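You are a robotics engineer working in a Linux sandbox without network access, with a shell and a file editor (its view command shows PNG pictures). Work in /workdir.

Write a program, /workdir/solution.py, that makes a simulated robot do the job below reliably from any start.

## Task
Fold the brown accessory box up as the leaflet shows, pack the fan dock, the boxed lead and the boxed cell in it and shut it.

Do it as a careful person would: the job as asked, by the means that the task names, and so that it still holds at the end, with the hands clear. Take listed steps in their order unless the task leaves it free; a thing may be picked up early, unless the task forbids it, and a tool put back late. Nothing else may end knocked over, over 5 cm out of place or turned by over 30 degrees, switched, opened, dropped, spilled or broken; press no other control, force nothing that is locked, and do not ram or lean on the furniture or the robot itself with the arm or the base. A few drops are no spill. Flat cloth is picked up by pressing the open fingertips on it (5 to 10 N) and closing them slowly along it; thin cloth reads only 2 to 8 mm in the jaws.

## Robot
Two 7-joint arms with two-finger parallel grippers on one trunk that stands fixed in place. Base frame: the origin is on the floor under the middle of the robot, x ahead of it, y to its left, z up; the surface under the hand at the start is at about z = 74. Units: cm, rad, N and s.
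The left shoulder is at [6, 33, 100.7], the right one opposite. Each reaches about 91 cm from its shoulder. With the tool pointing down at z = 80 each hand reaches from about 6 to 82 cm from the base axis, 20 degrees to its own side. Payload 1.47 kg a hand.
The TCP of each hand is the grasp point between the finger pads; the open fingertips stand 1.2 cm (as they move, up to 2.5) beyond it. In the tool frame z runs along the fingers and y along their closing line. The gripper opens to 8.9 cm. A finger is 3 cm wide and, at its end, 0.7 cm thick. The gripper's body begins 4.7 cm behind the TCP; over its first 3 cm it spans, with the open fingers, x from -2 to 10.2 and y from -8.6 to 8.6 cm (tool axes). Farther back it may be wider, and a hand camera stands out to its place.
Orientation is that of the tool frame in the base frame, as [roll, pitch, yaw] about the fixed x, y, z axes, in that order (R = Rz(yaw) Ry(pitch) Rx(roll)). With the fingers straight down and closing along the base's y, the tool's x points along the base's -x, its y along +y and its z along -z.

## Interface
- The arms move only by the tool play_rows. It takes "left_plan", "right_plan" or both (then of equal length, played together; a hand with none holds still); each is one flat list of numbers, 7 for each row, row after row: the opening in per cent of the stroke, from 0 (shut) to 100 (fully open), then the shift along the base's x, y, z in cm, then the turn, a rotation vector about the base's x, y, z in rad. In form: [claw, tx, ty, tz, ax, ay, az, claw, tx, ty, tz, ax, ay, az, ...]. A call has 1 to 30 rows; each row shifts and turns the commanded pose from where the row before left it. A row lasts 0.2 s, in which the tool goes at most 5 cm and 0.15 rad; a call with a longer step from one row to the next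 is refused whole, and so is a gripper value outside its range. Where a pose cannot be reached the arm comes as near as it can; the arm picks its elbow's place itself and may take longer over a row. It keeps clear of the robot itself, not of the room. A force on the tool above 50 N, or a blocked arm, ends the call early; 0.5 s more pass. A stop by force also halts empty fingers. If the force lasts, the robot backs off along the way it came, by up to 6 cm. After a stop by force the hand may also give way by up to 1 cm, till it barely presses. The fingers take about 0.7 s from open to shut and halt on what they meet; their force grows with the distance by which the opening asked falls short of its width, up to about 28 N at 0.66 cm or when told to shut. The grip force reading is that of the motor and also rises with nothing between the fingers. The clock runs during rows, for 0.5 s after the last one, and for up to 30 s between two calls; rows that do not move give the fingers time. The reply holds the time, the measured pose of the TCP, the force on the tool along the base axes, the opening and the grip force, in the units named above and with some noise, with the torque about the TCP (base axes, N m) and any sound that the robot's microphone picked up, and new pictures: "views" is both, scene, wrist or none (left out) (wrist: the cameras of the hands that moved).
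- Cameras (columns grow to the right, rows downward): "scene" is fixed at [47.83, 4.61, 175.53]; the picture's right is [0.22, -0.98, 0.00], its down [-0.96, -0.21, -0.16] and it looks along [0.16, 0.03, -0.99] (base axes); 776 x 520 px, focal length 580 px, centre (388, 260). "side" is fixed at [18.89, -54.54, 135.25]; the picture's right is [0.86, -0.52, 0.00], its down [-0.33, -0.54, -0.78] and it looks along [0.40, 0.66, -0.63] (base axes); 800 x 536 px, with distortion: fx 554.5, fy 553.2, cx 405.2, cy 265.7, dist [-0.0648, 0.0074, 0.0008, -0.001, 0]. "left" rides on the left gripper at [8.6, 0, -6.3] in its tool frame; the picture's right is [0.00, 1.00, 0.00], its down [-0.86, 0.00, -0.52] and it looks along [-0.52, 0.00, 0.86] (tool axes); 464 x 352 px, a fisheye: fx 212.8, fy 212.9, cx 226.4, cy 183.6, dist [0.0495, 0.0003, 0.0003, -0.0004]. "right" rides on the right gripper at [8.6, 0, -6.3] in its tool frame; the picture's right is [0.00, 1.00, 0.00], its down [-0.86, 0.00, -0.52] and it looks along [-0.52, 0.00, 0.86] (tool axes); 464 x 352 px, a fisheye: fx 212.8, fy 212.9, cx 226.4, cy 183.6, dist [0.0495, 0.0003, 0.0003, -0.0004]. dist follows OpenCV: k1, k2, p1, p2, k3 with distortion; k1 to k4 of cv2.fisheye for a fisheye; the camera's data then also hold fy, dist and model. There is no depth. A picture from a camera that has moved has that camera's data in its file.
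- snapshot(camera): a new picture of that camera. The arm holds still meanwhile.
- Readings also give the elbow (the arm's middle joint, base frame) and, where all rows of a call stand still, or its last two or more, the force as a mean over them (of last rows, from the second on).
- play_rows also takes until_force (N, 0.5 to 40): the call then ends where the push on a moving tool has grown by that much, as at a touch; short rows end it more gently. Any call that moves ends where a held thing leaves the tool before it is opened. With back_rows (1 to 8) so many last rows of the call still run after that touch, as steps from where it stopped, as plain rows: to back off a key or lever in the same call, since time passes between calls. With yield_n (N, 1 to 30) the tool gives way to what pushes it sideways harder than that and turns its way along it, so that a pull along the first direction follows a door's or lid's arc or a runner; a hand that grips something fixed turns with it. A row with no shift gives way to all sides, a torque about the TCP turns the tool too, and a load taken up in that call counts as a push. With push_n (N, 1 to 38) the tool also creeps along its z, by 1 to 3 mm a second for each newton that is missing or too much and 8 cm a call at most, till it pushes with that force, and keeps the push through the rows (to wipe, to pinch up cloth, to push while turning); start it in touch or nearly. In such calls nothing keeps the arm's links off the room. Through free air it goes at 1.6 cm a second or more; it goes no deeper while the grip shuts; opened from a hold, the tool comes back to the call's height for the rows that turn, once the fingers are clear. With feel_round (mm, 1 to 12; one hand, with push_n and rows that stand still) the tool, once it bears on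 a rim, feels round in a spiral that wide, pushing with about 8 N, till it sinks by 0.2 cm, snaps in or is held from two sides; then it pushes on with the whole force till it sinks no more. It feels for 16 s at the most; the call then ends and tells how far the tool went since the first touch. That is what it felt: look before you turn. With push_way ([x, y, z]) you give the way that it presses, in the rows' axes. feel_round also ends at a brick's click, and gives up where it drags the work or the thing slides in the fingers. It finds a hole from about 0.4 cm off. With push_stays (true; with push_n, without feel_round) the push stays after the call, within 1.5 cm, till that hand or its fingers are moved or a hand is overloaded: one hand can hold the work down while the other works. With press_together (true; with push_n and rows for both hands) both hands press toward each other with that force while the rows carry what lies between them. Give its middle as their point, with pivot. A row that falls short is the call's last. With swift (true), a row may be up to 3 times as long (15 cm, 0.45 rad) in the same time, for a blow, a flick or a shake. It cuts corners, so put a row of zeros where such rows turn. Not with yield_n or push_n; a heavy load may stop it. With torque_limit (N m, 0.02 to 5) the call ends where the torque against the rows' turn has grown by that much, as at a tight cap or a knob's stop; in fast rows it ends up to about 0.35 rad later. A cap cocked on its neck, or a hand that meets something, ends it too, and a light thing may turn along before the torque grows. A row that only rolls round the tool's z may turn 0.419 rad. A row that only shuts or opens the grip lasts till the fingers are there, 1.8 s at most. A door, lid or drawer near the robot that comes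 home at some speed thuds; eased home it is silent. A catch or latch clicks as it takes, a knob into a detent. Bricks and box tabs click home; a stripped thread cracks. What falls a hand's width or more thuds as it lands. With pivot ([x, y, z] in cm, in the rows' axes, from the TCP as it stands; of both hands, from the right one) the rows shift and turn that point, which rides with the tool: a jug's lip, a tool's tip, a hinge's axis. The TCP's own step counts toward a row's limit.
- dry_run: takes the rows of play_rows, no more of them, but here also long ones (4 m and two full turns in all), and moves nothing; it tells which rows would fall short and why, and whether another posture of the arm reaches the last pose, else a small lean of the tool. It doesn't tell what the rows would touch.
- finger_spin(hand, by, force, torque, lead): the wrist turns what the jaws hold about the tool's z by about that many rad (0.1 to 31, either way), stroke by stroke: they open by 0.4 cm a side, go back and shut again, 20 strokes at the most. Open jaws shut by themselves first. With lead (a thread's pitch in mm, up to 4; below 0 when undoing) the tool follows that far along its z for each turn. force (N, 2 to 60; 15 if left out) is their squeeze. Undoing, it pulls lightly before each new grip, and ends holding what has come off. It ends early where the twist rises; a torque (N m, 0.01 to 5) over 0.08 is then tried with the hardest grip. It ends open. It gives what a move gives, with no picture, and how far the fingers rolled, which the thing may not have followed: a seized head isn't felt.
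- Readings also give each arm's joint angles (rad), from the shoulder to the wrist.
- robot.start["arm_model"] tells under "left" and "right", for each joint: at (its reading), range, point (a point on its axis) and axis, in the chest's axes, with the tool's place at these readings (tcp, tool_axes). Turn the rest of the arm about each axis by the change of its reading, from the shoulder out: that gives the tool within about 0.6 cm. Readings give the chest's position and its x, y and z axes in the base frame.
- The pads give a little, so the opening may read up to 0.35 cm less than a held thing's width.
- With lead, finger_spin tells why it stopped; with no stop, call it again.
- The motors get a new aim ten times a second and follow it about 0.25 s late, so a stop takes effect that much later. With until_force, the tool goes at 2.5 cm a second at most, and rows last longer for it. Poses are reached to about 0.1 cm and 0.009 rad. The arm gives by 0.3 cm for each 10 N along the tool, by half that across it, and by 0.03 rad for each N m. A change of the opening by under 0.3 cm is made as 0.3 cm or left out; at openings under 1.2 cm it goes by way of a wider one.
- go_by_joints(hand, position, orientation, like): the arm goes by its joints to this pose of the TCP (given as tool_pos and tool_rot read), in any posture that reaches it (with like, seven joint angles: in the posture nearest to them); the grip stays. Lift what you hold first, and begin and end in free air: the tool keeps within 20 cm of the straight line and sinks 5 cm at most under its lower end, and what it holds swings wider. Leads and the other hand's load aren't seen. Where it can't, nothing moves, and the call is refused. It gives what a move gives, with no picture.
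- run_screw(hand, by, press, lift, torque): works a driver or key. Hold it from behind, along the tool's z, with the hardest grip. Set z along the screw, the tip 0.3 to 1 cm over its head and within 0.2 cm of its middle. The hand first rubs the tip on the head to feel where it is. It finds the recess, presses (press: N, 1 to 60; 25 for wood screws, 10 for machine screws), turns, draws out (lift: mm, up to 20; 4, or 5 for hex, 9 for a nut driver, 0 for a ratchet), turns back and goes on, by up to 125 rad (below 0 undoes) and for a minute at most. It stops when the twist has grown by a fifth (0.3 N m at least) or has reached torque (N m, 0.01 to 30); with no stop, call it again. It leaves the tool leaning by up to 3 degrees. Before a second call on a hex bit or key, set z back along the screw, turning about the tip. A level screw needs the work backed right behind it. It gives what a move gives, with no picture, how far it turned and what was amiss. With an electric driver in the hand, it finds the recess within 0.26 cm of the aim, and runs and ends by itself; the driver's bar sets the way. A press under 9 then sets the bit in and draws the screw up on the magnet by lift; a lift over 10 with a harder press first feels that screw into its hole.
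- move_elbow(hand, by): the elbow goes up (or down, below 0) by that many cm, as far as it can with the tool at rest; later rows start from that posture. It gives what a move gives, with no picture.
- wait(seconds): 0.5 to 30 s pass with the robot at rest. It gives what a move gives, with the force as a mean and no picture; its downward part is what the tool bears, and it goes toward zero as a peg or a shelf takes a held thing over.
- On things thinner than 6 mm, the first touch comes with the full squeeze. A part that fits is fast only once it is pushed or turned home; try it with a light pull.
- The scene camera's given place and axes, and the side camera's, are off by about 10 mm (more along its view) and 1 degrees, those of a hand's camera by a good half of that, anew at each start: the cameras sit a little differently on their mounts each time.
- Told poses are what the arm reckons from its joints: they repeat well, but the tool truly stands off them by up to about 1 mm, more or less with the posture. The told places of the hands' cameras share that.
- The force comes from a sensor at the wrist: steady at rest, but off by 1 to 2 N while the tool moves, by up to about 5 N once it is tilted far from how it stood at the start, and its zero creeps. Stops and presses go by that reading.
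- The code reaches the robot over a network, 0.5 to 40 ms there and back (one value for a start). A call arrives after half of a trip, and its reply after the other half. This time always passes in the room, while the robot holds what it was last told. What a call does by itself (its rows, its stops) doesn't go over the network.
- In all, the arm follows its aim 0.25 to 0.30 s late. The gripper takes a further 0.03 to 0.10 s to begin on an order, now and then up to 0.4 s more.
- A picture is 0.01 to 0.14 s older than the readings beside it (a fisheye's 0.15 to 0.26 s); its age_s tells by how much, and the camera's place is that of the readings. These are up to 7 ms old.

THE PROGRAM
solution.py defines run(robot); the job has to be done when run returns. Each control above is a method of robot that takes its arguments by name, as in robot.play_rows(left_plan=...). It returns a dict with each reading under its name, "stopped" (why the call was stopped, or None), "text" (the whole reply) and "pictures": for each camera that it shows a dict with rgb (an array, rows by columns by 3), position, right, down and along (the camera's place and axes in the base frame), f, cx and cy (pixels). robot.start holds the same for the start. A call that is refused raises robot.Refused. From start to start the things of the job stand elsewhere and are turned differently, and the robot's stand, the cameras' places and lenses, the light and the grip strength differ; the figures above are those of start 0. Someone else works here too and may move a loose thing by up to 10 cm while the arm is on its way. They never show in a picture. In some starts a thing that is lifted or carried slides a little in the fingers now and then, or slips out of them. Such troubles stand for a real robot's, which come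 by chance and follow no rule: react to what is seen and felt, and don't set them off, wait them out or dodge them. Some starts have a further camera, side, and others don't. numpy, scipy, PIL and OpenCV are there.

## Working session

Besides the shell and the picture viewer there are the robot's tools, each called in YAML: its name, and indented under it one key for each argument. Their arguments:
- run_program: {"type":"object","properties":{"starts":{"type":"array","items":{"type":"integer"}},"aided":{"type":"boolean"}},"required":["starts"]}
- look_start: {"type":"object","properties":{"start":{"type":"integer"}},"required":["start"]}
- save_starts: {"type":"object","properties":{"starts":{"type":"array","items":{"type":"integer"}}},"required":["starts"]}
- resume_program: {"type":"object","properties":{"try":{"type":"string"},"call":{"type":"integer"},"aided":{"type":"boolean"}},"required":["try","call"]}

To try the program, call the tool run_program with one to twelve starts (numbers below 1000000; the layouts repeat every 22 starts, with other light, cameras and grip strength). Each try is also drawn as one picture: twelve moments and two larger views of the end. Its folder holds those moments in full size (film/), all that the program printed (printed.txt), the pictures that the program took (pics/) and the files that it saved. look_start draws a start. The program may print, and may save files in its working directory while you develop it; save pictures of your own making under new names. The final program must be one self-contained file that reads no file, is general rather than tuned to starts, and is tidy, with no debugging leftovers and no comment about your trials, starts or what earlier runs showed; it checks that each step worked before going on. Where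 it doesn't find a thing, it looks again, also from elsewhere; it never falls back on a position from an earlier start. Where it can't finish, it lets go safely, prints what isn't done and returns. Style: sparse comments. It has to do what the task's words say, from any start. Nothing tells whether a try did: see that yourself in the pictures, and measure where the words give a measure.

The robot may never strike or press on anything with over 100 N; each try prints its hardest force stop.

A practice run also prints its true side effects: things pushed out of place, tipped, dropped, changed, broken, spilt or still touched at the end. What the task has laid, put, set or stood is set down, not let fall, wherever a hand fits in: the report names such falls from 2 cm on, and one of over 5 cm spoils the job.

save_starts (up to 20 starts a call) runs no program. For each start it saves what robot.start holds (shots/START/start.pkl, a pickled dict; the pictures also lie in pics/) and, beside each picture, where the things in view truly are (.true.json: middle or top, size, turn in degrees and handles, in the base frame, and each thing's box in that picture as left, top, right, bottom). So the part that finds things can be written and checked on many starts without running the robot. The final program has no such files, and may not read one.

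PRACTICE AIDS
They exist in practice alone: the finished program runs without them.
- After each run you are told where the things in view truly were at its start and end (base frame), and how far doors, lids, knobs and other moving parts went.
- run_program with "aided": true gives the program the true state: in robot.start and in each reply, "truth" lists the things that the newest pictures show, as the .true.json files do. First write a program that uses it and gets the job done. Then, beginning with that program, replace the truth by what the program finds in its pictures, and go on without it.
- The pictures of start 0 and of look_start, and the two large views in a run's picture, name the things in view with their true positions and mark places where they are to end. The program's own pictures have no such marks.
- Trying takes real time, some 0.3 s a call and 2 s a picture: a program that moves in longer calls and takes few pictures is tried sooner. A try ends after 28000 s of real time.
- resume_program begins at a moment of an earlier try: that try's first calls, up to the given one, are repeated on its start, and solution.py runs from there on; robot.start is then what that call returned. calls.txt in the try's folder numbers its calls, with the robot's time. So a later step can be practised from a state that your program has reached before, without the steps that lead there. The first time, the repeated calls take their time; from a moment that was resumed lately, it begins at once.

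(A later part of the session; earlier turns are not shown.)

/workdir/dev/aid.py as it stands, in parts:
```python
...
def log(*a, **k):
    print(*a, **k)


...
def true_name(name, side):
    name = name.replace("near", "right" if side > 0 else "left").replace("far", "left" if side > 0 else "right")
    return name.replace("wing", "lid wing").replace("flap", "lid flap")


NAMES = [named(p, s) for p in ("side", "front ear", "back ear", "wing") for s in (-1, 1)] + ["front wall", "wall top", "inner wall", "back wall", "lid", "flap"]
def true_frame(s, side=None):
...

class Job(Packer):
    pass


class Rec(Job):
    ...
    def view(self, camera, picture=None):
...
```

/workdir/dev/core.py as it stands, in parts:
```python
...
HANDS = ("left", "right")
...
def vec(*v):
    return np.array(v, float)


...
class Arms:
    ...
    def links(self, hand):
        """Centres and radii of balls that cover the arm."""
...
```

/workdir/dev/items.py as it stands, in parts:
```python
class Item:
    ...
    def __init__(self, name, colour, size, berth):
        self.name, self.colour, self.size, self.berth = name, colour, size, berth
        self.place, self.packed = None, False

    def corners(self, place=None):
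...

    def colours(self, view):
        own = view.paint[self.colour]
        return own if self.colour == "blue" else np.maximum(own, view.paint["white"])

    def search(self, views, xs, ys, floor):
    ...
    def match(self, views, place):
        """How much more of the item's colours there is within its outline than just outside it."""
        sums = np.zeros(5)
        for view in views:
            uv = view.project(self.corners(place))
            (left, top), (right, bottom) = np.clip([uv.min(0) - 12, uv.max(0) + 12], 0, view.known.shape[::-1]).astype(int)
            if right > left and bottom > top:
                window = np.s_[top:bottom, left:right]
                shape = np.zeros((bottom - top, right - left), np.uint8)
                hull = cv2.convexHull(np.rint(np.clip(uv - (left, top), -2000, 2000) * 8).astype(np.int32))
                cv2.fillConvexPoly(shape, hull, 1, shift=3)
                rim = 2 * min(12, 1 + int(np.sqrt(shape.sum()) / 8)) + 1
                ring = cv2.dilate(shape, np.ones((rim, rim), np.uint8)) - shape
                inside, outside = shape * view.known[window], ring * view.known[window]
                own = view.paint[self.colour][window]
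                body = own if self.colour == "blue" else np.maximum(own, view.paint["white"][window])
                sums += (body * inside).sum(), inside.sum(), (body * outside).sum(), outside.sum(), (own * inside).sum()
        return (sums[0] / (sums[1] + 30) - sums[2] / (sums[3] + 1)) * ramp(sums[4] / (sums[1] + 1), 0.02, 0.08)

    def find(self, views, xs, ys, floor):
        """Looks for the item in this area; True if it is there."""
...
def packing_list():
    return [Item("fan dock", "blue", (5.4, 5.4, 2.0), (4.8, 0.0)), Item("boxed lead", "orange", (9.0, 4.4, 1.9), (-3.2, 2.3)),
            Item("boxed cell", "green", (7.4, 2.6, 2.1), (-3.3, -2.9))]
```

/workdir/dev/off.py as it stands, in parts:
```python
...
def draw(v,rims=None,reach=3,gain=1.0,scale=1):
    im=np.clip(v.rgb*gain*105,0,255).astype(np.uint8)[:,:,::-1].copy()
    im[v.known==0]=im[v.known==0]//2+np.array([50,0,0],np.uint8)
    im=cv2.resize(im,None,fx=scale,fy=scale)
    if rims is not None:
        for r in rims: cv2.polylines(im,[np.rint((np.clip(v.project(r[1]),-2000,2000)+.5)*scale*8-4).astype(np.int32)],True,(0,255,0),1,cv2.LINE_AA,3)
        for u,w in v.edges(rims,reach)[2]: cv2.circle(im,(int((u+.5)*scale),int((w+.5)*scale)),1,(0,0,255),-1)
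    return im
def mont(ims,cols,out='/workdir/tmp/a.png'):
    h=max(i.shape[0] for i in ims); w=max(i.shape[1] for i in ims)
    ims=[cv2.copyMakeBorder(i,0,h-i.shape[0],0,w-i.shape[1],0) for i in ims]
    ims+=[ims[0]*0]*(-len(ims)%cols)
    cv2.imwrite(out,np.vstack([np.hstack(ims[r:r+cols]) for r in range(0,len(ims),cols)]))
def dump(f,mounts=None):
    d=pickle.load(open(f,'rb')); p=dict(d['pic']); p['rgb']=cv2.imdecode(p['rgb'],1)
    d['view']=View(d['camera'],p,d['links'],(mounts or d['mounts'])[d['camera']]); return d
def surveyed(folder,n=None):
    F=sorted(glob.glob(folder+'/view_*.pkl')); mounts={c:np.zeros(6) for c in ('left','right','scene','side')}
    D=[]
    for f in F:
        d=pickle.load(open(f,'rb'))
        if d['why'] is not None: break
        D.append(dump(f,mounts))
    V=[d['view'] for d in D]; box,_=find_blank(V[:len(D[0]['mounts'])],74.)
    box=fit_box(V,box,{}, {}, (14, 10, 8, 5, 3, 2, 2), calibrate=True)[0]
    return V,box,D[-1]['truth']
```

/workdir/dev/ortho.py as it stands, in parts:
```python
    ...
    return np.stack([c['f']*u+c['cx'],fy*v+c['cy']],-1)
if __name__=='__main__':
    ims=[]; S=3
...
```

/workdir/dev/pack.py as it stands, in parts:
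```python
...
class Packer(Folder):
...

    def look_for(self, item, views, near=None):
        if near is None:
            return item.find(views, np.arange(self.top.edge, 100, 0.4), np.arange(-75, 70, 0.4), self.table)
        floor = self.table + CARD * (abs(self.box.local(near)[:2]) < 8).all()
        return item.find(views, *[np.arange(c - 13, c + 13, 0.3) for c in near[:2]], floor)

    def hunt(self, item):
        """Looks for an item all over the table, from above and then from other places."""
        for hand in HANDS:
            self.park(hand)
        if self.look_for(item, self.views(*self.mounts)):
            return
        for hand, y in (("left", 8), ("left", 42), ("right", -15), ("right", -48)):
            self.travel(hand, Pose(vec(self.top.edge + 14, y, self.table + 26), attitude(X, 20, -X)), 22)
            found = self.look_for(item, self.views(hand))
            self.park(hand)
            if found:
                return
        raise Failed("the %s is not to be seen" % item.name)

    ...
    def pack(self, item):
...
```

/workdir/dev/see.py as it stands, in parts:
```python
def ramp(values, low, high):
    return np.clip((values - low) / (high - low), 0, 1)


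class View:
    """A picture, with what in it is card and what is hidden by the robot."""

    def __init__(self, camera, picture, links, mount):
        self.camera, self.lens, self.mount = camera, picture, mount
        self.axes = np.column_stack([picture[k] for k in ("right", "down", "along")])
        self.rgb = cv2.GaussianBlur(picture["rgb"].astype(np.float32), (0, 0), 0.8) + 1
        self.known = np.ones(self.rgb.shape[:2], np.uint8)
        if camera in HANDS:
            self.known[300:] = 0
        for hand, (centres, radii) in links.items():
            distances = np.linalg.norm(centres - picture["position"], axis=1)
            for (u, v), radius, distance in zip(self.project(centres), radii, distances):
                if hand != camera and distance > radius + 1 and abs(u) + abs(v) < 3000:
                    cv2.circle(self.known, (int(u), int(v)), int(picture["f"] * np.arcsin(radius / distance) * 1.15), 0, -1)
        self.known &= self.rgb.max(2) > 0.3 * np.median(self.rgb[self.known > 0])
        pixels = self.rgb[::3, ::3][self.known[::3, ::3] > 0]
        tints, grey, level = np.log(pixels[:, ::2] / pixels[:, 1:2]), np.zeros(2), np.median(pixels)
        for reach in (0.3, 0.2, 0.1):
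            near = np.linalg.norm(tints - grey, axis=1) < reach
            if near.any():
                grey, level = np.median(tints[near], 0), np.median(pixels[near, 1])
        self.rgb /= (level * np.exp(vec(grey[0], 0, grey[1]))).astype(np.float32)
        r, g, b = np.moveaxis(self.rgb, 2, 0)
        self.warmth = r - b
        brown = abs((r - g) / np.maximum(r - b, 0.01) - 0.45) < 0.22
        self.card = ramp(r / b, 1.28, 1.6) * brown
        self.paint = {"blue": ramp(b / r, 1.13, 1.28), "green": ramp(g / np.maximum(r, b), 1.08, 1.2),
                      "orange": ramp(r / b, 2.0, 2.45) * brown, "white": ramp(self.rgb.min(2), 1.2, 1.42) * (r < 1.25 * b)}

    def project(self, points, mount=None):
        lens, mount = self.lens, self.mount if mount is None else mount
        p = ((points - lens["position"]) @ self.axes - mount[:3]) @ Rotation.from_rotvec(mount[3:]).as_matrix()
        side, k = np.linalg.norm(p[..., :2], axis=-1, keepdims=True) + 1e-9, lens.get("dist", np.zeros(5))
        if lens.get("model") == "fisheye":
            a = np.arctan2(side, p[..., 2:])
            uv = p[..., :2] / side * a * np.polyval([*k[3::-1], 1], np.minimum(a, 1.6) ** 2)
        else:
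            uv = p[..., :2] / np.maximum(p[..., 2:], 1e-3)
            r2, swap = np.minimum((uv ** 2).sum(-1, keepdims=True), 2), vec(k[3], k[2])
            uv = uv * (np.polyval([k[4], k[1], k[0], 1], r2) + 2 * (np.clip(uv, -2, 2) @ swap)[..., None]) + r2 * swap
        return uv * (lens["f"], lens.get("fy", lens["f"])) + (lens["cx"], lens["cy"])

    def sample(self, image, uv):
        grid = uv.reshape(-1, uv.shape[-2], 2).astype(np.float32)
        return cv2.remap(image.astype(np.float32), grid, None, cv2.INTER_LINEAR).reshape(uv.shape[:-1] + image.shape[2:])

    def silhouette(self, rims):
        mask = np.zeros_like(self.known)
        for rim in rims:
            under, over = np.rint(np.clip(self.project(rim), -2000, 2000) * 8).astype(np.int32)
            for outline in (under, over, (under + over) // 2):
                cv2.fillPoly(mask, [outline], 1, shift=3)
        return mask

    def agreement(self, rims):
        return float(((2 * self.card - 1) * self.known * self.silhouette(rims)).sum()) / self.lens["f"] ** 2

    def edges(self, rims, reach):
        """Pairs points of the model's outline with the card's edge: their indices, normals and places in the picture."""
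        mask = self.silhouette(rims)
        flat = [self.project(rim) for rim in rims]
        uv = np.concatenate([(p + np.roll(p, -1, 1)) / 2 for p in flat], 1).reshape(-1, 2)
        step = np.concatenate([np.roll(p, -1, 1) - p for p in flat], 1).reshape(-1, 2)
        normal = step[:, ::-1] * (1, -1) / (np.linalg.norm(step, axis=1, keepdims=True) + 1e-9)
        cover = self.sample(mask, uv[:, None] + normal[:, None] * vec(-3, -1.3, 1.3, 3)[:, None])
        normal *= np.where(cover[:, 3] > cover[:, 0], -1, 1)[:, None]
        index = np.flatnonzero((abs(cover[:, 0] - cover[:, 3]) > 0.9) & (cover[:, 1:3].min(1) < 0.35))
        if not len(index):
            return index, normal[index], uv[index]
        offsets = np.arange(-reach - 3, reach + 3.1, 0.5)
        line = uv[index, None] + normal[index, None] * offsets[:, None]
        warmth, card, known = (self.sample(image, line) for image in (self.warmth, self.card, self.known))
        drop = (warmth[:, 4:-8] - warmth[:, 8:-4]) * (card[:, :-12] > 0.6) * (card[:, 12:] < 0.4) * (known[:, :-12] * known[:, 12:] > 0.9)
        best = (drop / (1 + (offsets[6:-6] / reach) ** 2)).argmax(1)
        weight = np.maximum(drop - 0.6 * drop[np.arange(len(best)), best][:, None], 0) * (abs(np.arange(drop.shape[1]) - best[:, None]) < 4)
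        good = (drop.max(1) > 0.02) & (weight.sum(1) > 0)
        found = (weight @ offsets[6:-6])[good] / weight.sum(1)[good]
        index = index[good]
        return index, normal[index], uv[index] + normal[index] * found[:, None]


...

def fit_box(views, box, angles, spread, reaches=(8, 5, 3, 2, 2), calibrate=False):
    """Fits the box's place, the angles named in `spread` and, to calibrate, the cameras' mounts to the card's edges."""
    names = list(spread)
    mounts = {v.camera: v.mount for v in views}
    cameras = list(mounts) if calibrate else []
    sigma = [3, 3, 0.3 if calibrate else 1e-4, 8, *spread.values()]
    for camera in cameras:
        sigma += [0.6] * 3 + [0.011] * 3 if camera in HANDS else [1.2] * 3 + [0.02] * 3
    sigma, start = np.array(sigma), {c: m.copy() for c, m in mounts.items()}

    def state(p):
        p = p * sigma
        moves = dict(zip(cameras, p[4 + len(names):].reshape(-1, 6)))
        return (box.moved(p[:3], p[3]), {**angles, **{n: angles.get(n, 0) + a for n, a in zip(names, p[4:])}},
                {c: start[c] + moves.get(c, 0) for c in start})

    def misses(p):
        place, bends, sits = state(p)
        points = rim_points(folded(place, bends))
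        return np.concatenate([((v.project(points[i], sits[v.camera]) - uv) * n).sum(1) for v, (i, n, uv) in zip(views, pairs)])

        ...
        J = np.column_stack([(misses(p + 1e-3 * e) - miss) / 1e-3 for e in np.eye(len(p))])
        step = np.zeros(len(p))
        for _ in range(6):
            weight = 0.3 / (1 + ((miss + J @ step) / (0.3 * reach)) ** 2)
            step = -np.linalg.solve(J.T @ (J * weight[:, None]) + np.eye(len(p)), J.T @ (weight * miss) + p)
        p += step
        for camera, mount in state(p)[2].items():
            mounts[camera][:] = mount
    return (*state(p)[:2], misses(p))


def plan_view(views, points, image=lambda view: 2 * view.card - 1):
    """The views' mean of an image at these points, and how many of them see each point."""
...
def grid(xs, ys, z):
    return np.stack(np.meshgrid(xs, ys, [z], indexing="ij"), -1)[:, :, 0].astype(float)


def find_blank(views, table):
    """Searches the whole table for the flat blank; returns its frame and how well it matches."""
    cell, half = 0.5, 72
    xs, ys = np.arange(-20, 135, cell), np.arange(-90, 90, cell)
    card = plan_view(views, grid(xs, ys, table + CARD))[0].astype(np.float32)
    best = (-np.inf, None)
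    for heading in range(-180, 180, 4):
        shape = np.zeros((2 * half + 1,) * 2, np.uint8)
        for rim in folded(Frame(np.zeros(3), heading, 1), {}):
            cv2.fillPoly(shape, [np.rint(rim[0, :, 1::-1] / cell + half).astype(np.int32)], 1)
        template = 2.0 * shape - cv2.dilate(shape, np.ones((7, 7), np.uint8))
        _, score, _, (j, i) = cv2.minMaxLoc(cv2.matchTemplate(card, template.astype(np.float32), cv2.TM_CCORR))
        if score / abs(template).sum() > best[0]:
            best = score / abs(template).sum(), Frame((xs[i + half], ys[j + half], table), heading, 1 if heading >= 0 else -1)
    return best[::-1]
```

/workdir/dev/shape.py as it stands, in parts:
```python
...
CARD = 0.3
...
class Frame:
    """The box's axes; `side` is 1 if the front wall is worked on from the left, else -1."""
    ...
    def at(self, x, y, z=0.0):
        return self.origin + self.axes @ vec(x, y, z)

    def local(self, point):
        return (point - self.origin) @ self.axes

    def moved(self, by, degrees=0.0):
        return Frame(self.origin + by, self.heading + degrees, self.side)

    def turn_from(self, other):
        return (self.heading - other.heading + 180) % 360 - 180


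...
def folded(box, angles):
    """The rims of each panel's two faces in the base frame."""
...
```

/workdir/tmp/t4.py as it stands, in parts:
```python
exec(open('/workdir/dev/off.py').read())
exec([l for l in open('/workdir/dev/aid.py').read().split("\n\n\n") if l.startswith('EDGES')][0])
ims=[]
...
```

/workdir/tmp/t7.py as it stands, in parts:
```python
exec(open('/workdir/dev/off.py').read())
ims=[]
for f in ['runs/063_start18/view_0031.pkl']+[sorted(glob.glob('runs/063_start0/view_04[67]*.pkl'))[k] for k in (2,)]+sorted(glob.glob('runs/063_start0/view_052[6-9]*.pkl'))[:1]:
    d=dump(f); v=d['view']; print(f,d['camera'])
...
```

View /workdir/tmp/a.png

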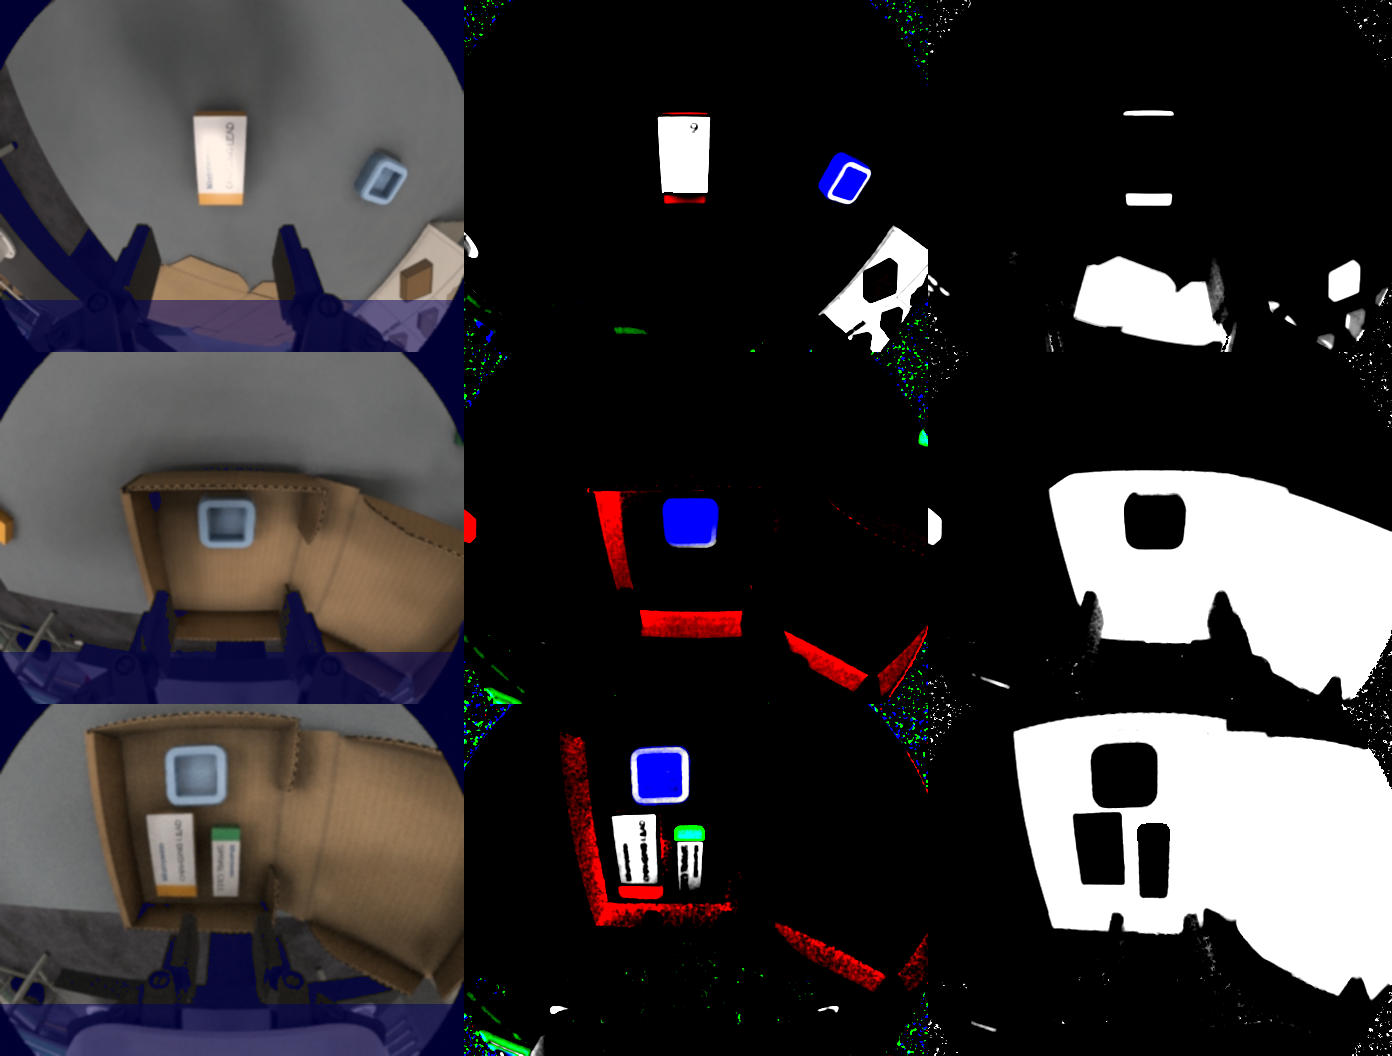

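```bash
cd /workdir; python3 - <<'E'
s=open('/workdir/dev/see.py').read()
s=s.replace('"orange": ramp(r / b, 2.0, 2.45) * brown','"orange": ramp((r - b) * r / b, 1.35, 1.8) * brown')
open('/workdir/dev/see.py','w').write(s)
s=open('/workdir/dev/items.py').read()
s=s.replace('''        self.place, self.packed = None, False
''','''        self.place, self.packed, self.on_card = None, False, False
''')
s=s.replace('''    def colours(self, view):
        own = view.paint[self.colour]
        return own if self.colour == "blue" else np.maximum(own, view.paint["white"])
''','''    def colours(self, view, window=np.s_[:]):
        own = view.paint[self.colour][window]
        if self.colour == "blue":
            return own
        return np.maximum(own, 1 - view.card[window] if self.on_card else view.paint["white"][window])
''')
s=s.replace('''                own = view.paint[self.colour][window]
                body = own if self.colour == "blue" else np.maximum(own, view.paint["white"][window])
''','''                own, body = view.paint[self.colour][window], self.colours(view, window)
''')
open('/workdir/dev/items.py','w').write(s)
s=open('/workdir/dev/pack.py').read()
a=s.index("    def look_for("); b=s.index("    def hunt(")
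s=s[:a]+'''    def look_for(self, item, views, near=None):
        """Looks for an item on the table and in the box, everywhere or only near a point."""
        areas = [(False, np.arange(self.top.edge, 100, 0.4), np.arange(-75, 70, 0.4))]
        if near is not None:
            areas = [(False, *[np.arange(c - 13, c + 13, 0.3) for c in near[:2]])]
        if near is None or (abs(self.box.local(near)[:2]) < 10).all():
            areas.insert(near is None, (True, *[np.arange(c - 8, c + 8, 0.25) for c in self.box.origin[:2]]))
        for item.on_card, xs, ys in areas:
            if item.find(views, xs, ys, self.table + CARD * item.on_card):
                return True
        return False

'''+s[b:]
open('/workdir/dev/pack.py','w').write(s)
E
cat > tmp/t8.py <<'E'
exec(open('/workdir/dev/off.py').read())
items=packing_list()
for f in ['runs/063_start18/view_0031.pkl']+sorted(glob.glob('runs/063_start0/view_*.pkl')):
    d=dump(f); v=d['view']
    if d['why'] and d['why'][1]=='locate' or d['camera'] not in HANDS or not d['box']: continue
    box=Frame(*d['box']); out=[]
    for it in items:
        t=d['truth'][it.name]; c=np.array(t['centre'])
        if it.name not in d['seen'] or np.linalg.norm(c-v.lens['position'])>28: continue
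        it.on_card=bool((abs(box.local(c)[:2])<9).all())
        ok=it.find([v],*[np.arange(k-8,k+8,.25) for k in c[:2]],74+CARD*it.on_card); per=90 if it.colour=='blue' else 180
        out.append("%s %d %.2f %s %.0f"%(it.name[-4:],it.on_card,it.score,(it.place.origin[:2]-c[:2]) if ok else '',((it.place.heading-t['yaw']+per/2)%per-per/2) if ok else 0))
    print(f[-8:-4],*out,sep=' | ')
E
python3 tmp/t8.py
cat > tmp/t9.py <<'E'
exec(open('/workdir/dev/off.py').read())
exec(open('/workdir/dev/aid.py').read().split("class Job")[0])
def looks(folder):
    G={}
    for f in sorted(glob.glob(folder+'/view_*.pkl')):
        d=pickle.load(open(f,'rb'))
        if d['why'] and d['why'][1]=='locate': G.setdefault(d['why'],[]).append(f)
    return G
if __name__=='__main__':
    G=looks(sys.argv[1]); ims=[]
    for k,(why,F) in list(enumerate(G.items()))[int(sys.argv[2]):int(sys.argv[3])]:
        D=[dump(f) for f in F]; T=D[-1]['truth']; box=true_frame(T,D[-1]['box'][2])
        A={n:T.get(true_name(n,box.side),{'now':0})['now'] for n in NAMES}
        for d in D:
            im=draw(d['view'],folded(box,A)); cv2.putText(im,"%d %d %s"%(k,why[0],why[2]),(5,15),0,.45,(0,255,255)); ims.append(im)
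    mont(ims,4)
E
python3 tmp/t9.py runs/063_start0 0 8
```

```text
0031 | lead 0 0.88 [-0.09 -0.49] 0
0031 | dock 0 0.66 [-0.04  0.1 ] 0 | lead 0 0.88 [-0.29  0.03] 1
0041 | dock 0 0.59 [-0.16  0.03] 2 | lead 0 0.79 [-0.38 -0.13] -1
0048 | dock 0 0.82 [-0.3   0.04] 4 | lead 0 0.88 [-0.34 -0.25] -1
0058 | dock 0 0.83 [-0.34  0.06] 1 | lead 0 0.89 [-0.46 -0.41] 0
0064 | cell 0 0.77 [0.24 0.1 ] 0
0074 | cell 0 0.61 [0.24 0.1 ] 1
0456 | dock 0 0.84 [-0.16  0.04] -2 | lead 0 0.77 [-0.45  0.23] -1
0470 | dock 1 0.72 [-0.82  0.16] 2
0483 | lead 0 0.88 [-0.28 -0.17] -1
0497 | dock 1 0.45  0 | lead 1 0.86 [-0.65  0.1 ] 0
0510 | cell 0 0.87 [0.01 0.05] 0
0528 | dock 1 0.77 [-0.2   0.09] 1 | lead 1 0.87 [-0.3  0.1] 0 | cell 1 0.85 [0.05 0.09] 1
```

View /workdir/tmp/a.png

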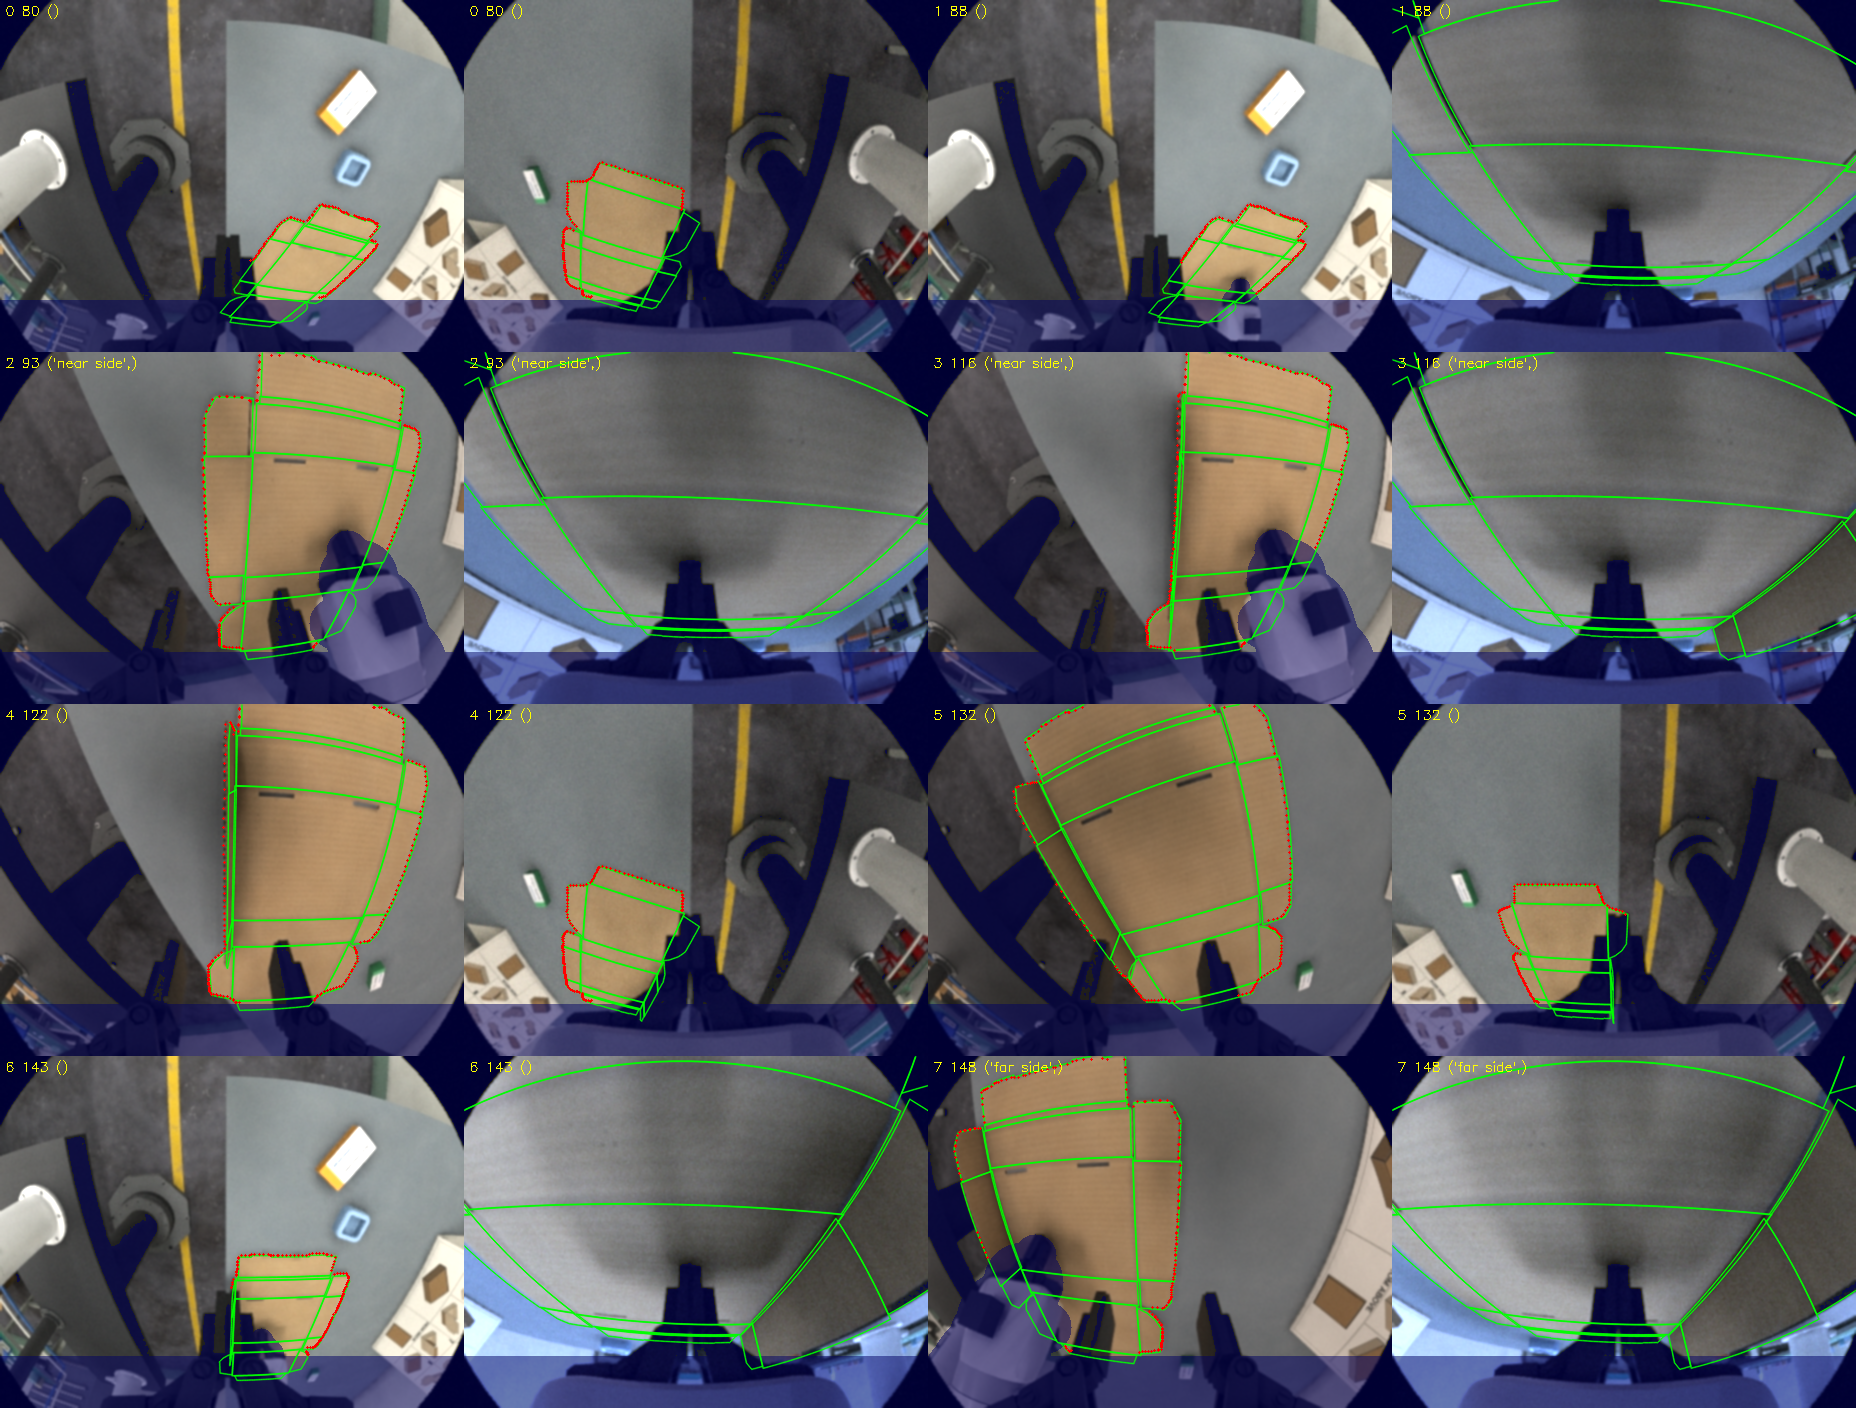

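```bash
cd /workdir; cat > tmp/t10.py <<'E'
exec(open('/workdir/tmp/t9.py').read().split("if __name__")[0])
R={}
for f in sorted(glob.glob('runs/063_start0/view_*.pkl')):
    d=dump(f); v=d['view']
    if not d['box']: continue
    T=d['truth']; box=true_frame(T,1); A={n:T.get(true_name(n,1),{'now':0})['now'] for n in NAMES}
    m=v.silhouette(folded(box,A)); raw=v.lens['rgb'].astype(float)+1
    c=(cv2.erode(m,np.ones((9,9)))>0)&(v.known>0)
    P=grid(np.arange(44,80,1.),np.arange(-40,40,1.),74); uv=v.project(P); ok=(v.sample(v.known,uv)>.9)&(v.sample(cv2.dilate(m,np.ones((9,9))),uv)<.1)
    t=v.sample(raw,uv)[ok]; t=np.median(t,0); c2=np.median(raw[c],0)
    R.setdefault(d['camera'],[]).append("%s share %.2f table %s g%3.0f card %s"%(f[-8:-4],c.sum()/v.known.sum(),np.log(t[::2]/t[1]),t[1],np.log(c2[::2]/c2[1])))
for c in R: print(c); print("\n".join(R[c][::4]))
E
python3 tmp/t10.py
```

```text
left
0031 share 0.12 table [-0.08  0.04] g 91 card [ 0.16 -0.28]
0082 share 0.05 table [-0.08  0.04] g107 card [ 0.16 -0.28]
0124 share 0.37 table [-0.08  0.04] g 94 card [ 0.16 -0.28]
0175 share 0.30 table [-0.08  0.03] g101 card [ 0.17 -0.27]
0221 share 0.06 table [-0.08  0.04] g103 card [ 0.16 -0.28]
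0325 share 0.90 table [-0.08  0.03] g101 card [ 0.17 -0.29]
0384 share 0.92 table [-0.07  0.03] g 99 card [ 0.17 -0.31]
0448 share 0.18 table [-0.07  0.03] g107 card [ 0.18 -0.32]
0472 share 0.37 table [-0.07  0.04] g107 card [ 0.13 -0.27]
0497 share 0.52 table [-0.07  0.04] g101 card [ 0.15 -0.28]
0530 share 0.03 table [-0.08  0.04] g 99 card [ 0.15 -0.3 ]
right
0064 share 0.06 table [-0.11  0.05] g104 card [ 0.13 -0.27]
0096 share 0.81 table [-0.1   0.05] g107 card [ 0.13 -0.27]
0146 share 0.88 table [-0.1   0.05] g110 card [ 0.14 -0.29]
0191 share 0.38 table [-0.1   0.04] g 94 card [ 0.13 -0.27]
0238 share 0.88 table [-0.1   0.05] g103 card [ 0.14 -0.29]
0356 share 0.19 table [-0.11  0.04] g 94 card [ 0.13 -0.28]
0413 share 0.18 table [-0.11  0.05] g 96 card [ 0.14 -0.28]
0473 share 0.14 table [-0.1   0.04] g 99 card [ 0.17 -0.31]
0503 share 0.14 table [-0.11  0.05] g 94 card [ 0.17 -0.33]
0531 share 0.60 table [-0.1   0.05] g116 card [ 0.12 -0.27]
numpy/_core/fromnumeric.py:3860: RuntimeWarning: Mean of empty slice.
  return _methods._mean(a, axis=axis, dtype=dtype,
numpy/_core/_methods.py:136: RuntimeWarning: invalid value encountered in divide
  ret = um.true_divide(
```

```bash
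cd /workdir; python3 - <<'E'
s=open('/workdir/dev/see.py').read()
a=s.index("class View:"); b=s.index("    def project(")
s=s[:a]+'''class View:
    """A picture, with what in it is card and what is hidden by the robot."""

    def __init__(self, camera, picture, links, mount, grey=None):
        self.camera, self.lens, self.mount = camera, picture, mount
        self.axes = np.column_stack([picture[k] for k in ("right", "down", "along")])
        self.raw = cv2.GaussianBlur(picture["rgb"].astype(np.float32), (0, 0), 0.8) + 1
        self.known = np.ones(self.raw.shape[:2], np.uint8)
        if camera in HANDS:
            self.known[300:] = 0
        for hand, (centres, radii) in links.items():
            distances = np.linalg.norm(centres - picture["position"], axis=1)
            for (u, v), radius, distance in zip(self.project(centres), radii, distances):
                if hand != camera and distance > radius + 1 and abs(u) + abs(v) < 3000:
                    cv2.circle(self.known, (int(u), int(v)), int(picture["f"] * np.arcsin(radius / distance) * 1.15), 0, -1)
        self.balance(self.guess_grey() if grey is None else grey)
        self.known &= (self.rgb.max(2) > 0.42) | ((self.rgb.max(2) > 0.25) & (self.card > 0.9))

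    def guess_grey(self):
        pixels = self.raw[::3, ::3][self.known[::3, ::3] > 0]
        pixels = pixels[pixels[:, 1] > 0.5 * np.median(pixels)]
        tints, tint, grey = np.log(pixels[:, ::2] / pixels[:, 1:2]), np.zeros(2), np.median(pixels, 0)
        for reach in (0.3, 0.2, 0.1):
            near = np.linalg.norm(tints - tint, axis=1) < reach
            if near.any():
                tint = np.median(tints[near], 0)
                grey = np.median(pixels[near, 1]) * np.exp(vec(tint[0], 0, tint[1]))
        return grey

    def balance(self, grey):
        """Rates the colours against that of the table."""
        self.rgb = self.raw / grey.astype(np.float32)
        r, g, b = np.moveaxis(self.rgb, 2, 0)
        self.warmth = r - b
        brown = abs((r - g) / np.maximum(r - b, 0.01) - 0.45) < 0.22
        self.card = ramp(r / b, 1.28, 1.6) * brown
        self.paint = {"blue": ramp(b / r, 1.13, 1.28), "green": ramp(g / np.maximum(r, b), 1.08, 1.2),
                      "orange": ramp((r - b) * r / b, 1.35, 1.8) * brown, "white": ramp(self.rgb.min(2), 1.2, 1.42) * (r < 1.25 * b)}

'''+s[b:]
s=s.replace('''        if not len(index):
            return index, normal[index], uv[index]
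''','''        self.in_sight = 0
        if not len(index):
            return index, normal[index], uv[index]
''')
s=s.replace('''        drop = (warmth[:, 4:-8] - warmth[:, 8:-4])''','''        self.in_sight = int((known[:, len(offsets) // 2 - 6:len(offsets) // 2 + 7].min(1) > 0.9).sum())
        drop = (warmth[:, 4:-8] - warmth[:, 8:-4])''')
s=s.replace('''def fit_box(views, box, angles, spread, reaches=(8, 5, 3, 2, 2), calibrate=False):
    """Fits the box's place, the angles named in `spread` and, to calibrate, the cameras' mounts to the card's edges."""
''','''def fit_box(views, box, angles, spread, reaches=(12, 8, 5, 3, 3), calibrate=False, level=1e-4):
    """Fits the box's place, the angles named in `spread` and, to calibrate, the cameras' mounts to the card's edges.

    Also returns, for each view, how many points of the outline lie on an edge and how many are in sight.
    """
''').replace("[3, 3, 0.3 if calibrate else 1e-4, 8,","[3, 3, level, 8,")
s=s.replace('''    return (*state(p)[:2], misses(p))
''','''    hits = np.split(abs(misses(p)) < 2, np.cumsum([len(pair[0]) for pair in pairs])[:-1])
    return (*state(p)[:2], np.array([(hit.sum(), view.in_sight) for hit, view in zip(hits, views)]))
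''')
a=s.index("def find_blank(")
s=s[:a]+'''def find_box(views, table, angles, side=None):
    """Searches the whole table for the box's outline."""
    cell, half = 0.5, 72
    xs, ys = np.arange(-20, 135, cell), np.arange(-90, 90, cell)
    card = plan_view(views, grid(xs, ys, table + CARD))[0].astype(np.float32)
    best = (-np.inf, None)
    for heading in range(-180, 180, 4) if side is None else range(30 * side, 154 * side, 4 * side):
        shape = np.zeros((2 * half + 1,) * 2, np.uint8)
        for rim in folded(Frame(np.zeros(3), heading, side or 1), angles):
            cv2.fillPoly(shape, [np.rint(rim[0, :, 1::-1] / cell + half).astype(np.int32)], 1)
        template = 2.0 * shape - cv2.dilate(shape, np.ones((7, 7), np.uint8))
        _, score, _, (j, i) = cv2.minMaxLoc(cv2.matchTemplate(card, template.astype(np.float32), cv2.TM_CCORR))
        if score > best[0]:
            best = score, Frame((xs[i + half], ys[j + half], table), heading, side or (1 if heading >= 0 else -1))
    return best[1]


def likeliest(views, box, angles, name):
    """The angle of one panel that explains the pictures best; of equally good ones, the nearest to that expected."""
    trials = np.arange(0, 121, 6.0)
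    scores = np.array([sum(view.agreement(folded(box, {**angles, name: a})) for view in views) for a in trials])
    fair = trials[scores >= scores.max() - 0.03 * np.ptp(scores)]
    return fair[abs(fair - angles.get(name, 0)).argmin()]


def track_box(views, box, angles, names):
    """The box's place and angles from those last known, and the share of its outline that the pictures bear out."""
    angles = dict(angles)
    for name in names:
        angles[name] = likeliest(views, box, angles, name)
    spread = {name: 6.0 for name, angle in angles.items() if angle > 10 or name in names}
    box, angles, counts = fit_box(views, box, angles, spread)
    return box, angles, counts[:, 0].sum() / (counts[:, 1].sum() + 20)
'''
open('/workdir/dev/see.py','w').write(s)
s=open('/workdir/dev/off.py').read()
s=s[:s.index("def dump(")]+'''def dump(f,mounts=None,greys=None):
    d=pickle.load(open(f,'rb')); p=dict(d['pic']); p['rgb']=cv2.imdecode(p['rgb'],1)
    d['view']=View(d['camera'],p,d['links'],(mounts or d['mounts'])[d['camera']],(greys or d.get('greys') or {}).get(d['camera'])); return d
def surveyed(folder):
    F=sorted(glob.glob(folder+'/view_*.pkl')); mounts={c:np.zeros(6) for c in ('left','right','scene','side')}
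    D=[]
    for f in F:
        d=pickle.load(open(f,'rb'))
        if d['why'] is not None or d['box']: break
        D.append(dump(f,mounts))
    V=[d['view'] for d in D]; box=find_box(V[:len(D[0]['mounts'])],74.,{})
    greys=table_greys(V,box)
    for v in V: v.balance(greys[v.camera])
    box,_,n=fit_box(V,box,{}, {}, (14, 10, 8, 5, 3, 2, 2), calibrate=True)
    return V,box,D[-1]['truth'],mounts,greys,n
'''
open('/workdir/dev/off.py','w').write(s)
s=open('/workdir/dev/see.py').read()
s=s.replace('''def likeliest(''','''def table_greys(views, box):
    """The colour that each camera gives the table round the flat blank."""
    ring = np.array([[box.at(x, y) for x in (-19, -17, 17, 19) for y in range(-26, 15)] + [box.at(x, y) for x in range(-14, 15) for y in (-37, -35, 21, 23)]])
    seen = {view.camera: [] for view in views}
    for view in views:
        uv = view.project(ring)
        seen[view.camera] += list(view.sample(view.raw, uv)[view.sample(view.known, uv) > 0.9])
    greys = {}
    for camera, pixels in seen.items():
        if len(pixels) > 20:
            pixels = np.array(pixels)
            level = np.percentile(pixels[:, 1], 60)
            greys[camera] = np.median(pixels[abs(pixels[:, 1] / level - 1) < 0.15], 0)
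    return greys


def likeliest(''')
open('/workdir/dev/see.py','w').write(s)
E
cat > tmp/t11.py <<'E'
exec(open('/workdir/tmp/t9.py').read().split("if __name__")[0])
folder=sys.argv[1]; V,box,T,mounts,greys,n=surveyed(folder); print((n[:,0]/n[:,1]))
rng=np.random.default_rng(0); show_=[int(a) for a in sys.argv[2:]]; ims=[]
sh=lambda n:''.join(w[0] for w in n.split()).upper()+('i' if 'wing' in n else '')
for k,(why,F) in enumerate(looks(folder).items()):
    if show_ and k not in show_: continue
    D=[dump(f,mounts,greys) for f in F]; T=D[-1]['truth']; box=true_frame(T,D[-1]['box'][2]); V=[d['view'] for d in D]
    A={n:T.get(true_name(n,box.side),{'now':0})['now'] for n in NAMES}
    G={n:a+rng.normal(0,4) for n,a in A.items() if a>10}
    t0=time.time(); b,a,q=track_box(V,box.moved(vec(*rng.normal(0,.3,2),0),rng.normal(0,1)),G,why[2])
    print(k,why[0],box.local(b.origin)[:2],"%.1f q%.2f %.1fs"%(b.turn_from(box),q,time.time()-t0),*["%s %.0f/%.0f"%(sh(n),a[n],A[n]) for n in a if n in why[2] or abs(a[n]-A[n])>7])
    for v in V: ims.append(draw(v,folded(b,a)))
if show_: mont(ims,4 if len(V)==2 else 3)
E
python3 tmp/t11.py runs/063_start0
```

```text
[1.   1.03 1.   0.92 1.01 0.97 1.   1.02]
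0 80 [-0.02  0.1 ] 0.4 q0.94 0.0s
1 88 [-0.1   0.11] 0.1 q0.92 0.0s
2 93 [-0.19  0.09] -0.0 q0.94 0.1s NS -2/0
3 116 [-0.07  0.08] 0.1 q0.96 0.1s NS 79/81
4 122 [-0.07  0.12] 0.3 q0.92 0.0s
5 132 [-0.11  0.09] 0.5 q0.96 0.0s
6 143 [-0.03  0.07] 0.7 q0.95 0.0s NS 89/81
7 148 [-0.05  0.08] 0.5 q0.97 0.1s FS -0/0
8 173 [0.05 0.07] 0.3 q0.98 0.1s FS 80/80
9 184 [-0.16  0.03] 0.5 q0.89 0.0s
10 188 [0.37 0.07] 0.1 q0.89 0.0s
11 200 [0.03 0.19] -0.5 q0.95 0.1s
12 219 [-0.01  0.01] 0.3 q0.91 0.1s
13 223 [ 0.01 -0.05] 0.2 q0.93 0.1s
14 235 [0.   0.02] 0.3 q0.91 0.1s
15 249 [-0.03  0.12] 0.1 q0.85 0.1s NFE 84/77 FW 2/0
16 323 [-0.14  0.02] 0.6 q0.87 0.1s
17 328 [-0.01 -0.13] 0.7 q0.94 0.1s FWi -0/0
18 353 [ 0.03 -0.16] -0.1 q0.92 0.1s FFE 81/90 FWi 97/98
19 357 [-0.03  0.  ] -0.3 q0.91 0.1s NWi 0/0
20 382 [-0.06  0.04] 0.1 q0.90 0.1s NWi 92/97
21 386 [-0.15 -0.1 ] 0.1 q0.90 0.1s F -1/0
22 410 [0.03 0.1 ] -0.3 q0.92 0.1s NS 82/90 FBE 98/91 F 82/83
23 421 [-0.02 -0.1 ] -0.2 q0.98 0.1s
24 446 [-0.17 -0.06] 0.1 q0.59 0.1s
25 460 [-0.17  0.31] 0.1 q1.06 0.1s NWi 106/97
26 470 [-0.12  0.15] -0.0 q1.09 0.1s F 93/83
27 473 [-0.14  0.25] 0.1 q1.04 0.1s NFE 82/90 FWi 105/97 IW 106/96
28 487 [-0.05  0.15] -0.1 q0.87 0.1s NWi 104/97
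29 497 [0.12 0.23] -0.6 q1.00 0.1s
30 500 [-0.11  0.23] 0.0 q1.00 0.1s
31 518 [0.07 0.15] -0.1 q0.92 0.1s NFE 82/90
32 528 [0.13 0.17] -0.2 q0.95 0.1s
33 539 [-0.15 -0.04] 0.0 q0.98 0.1s
```

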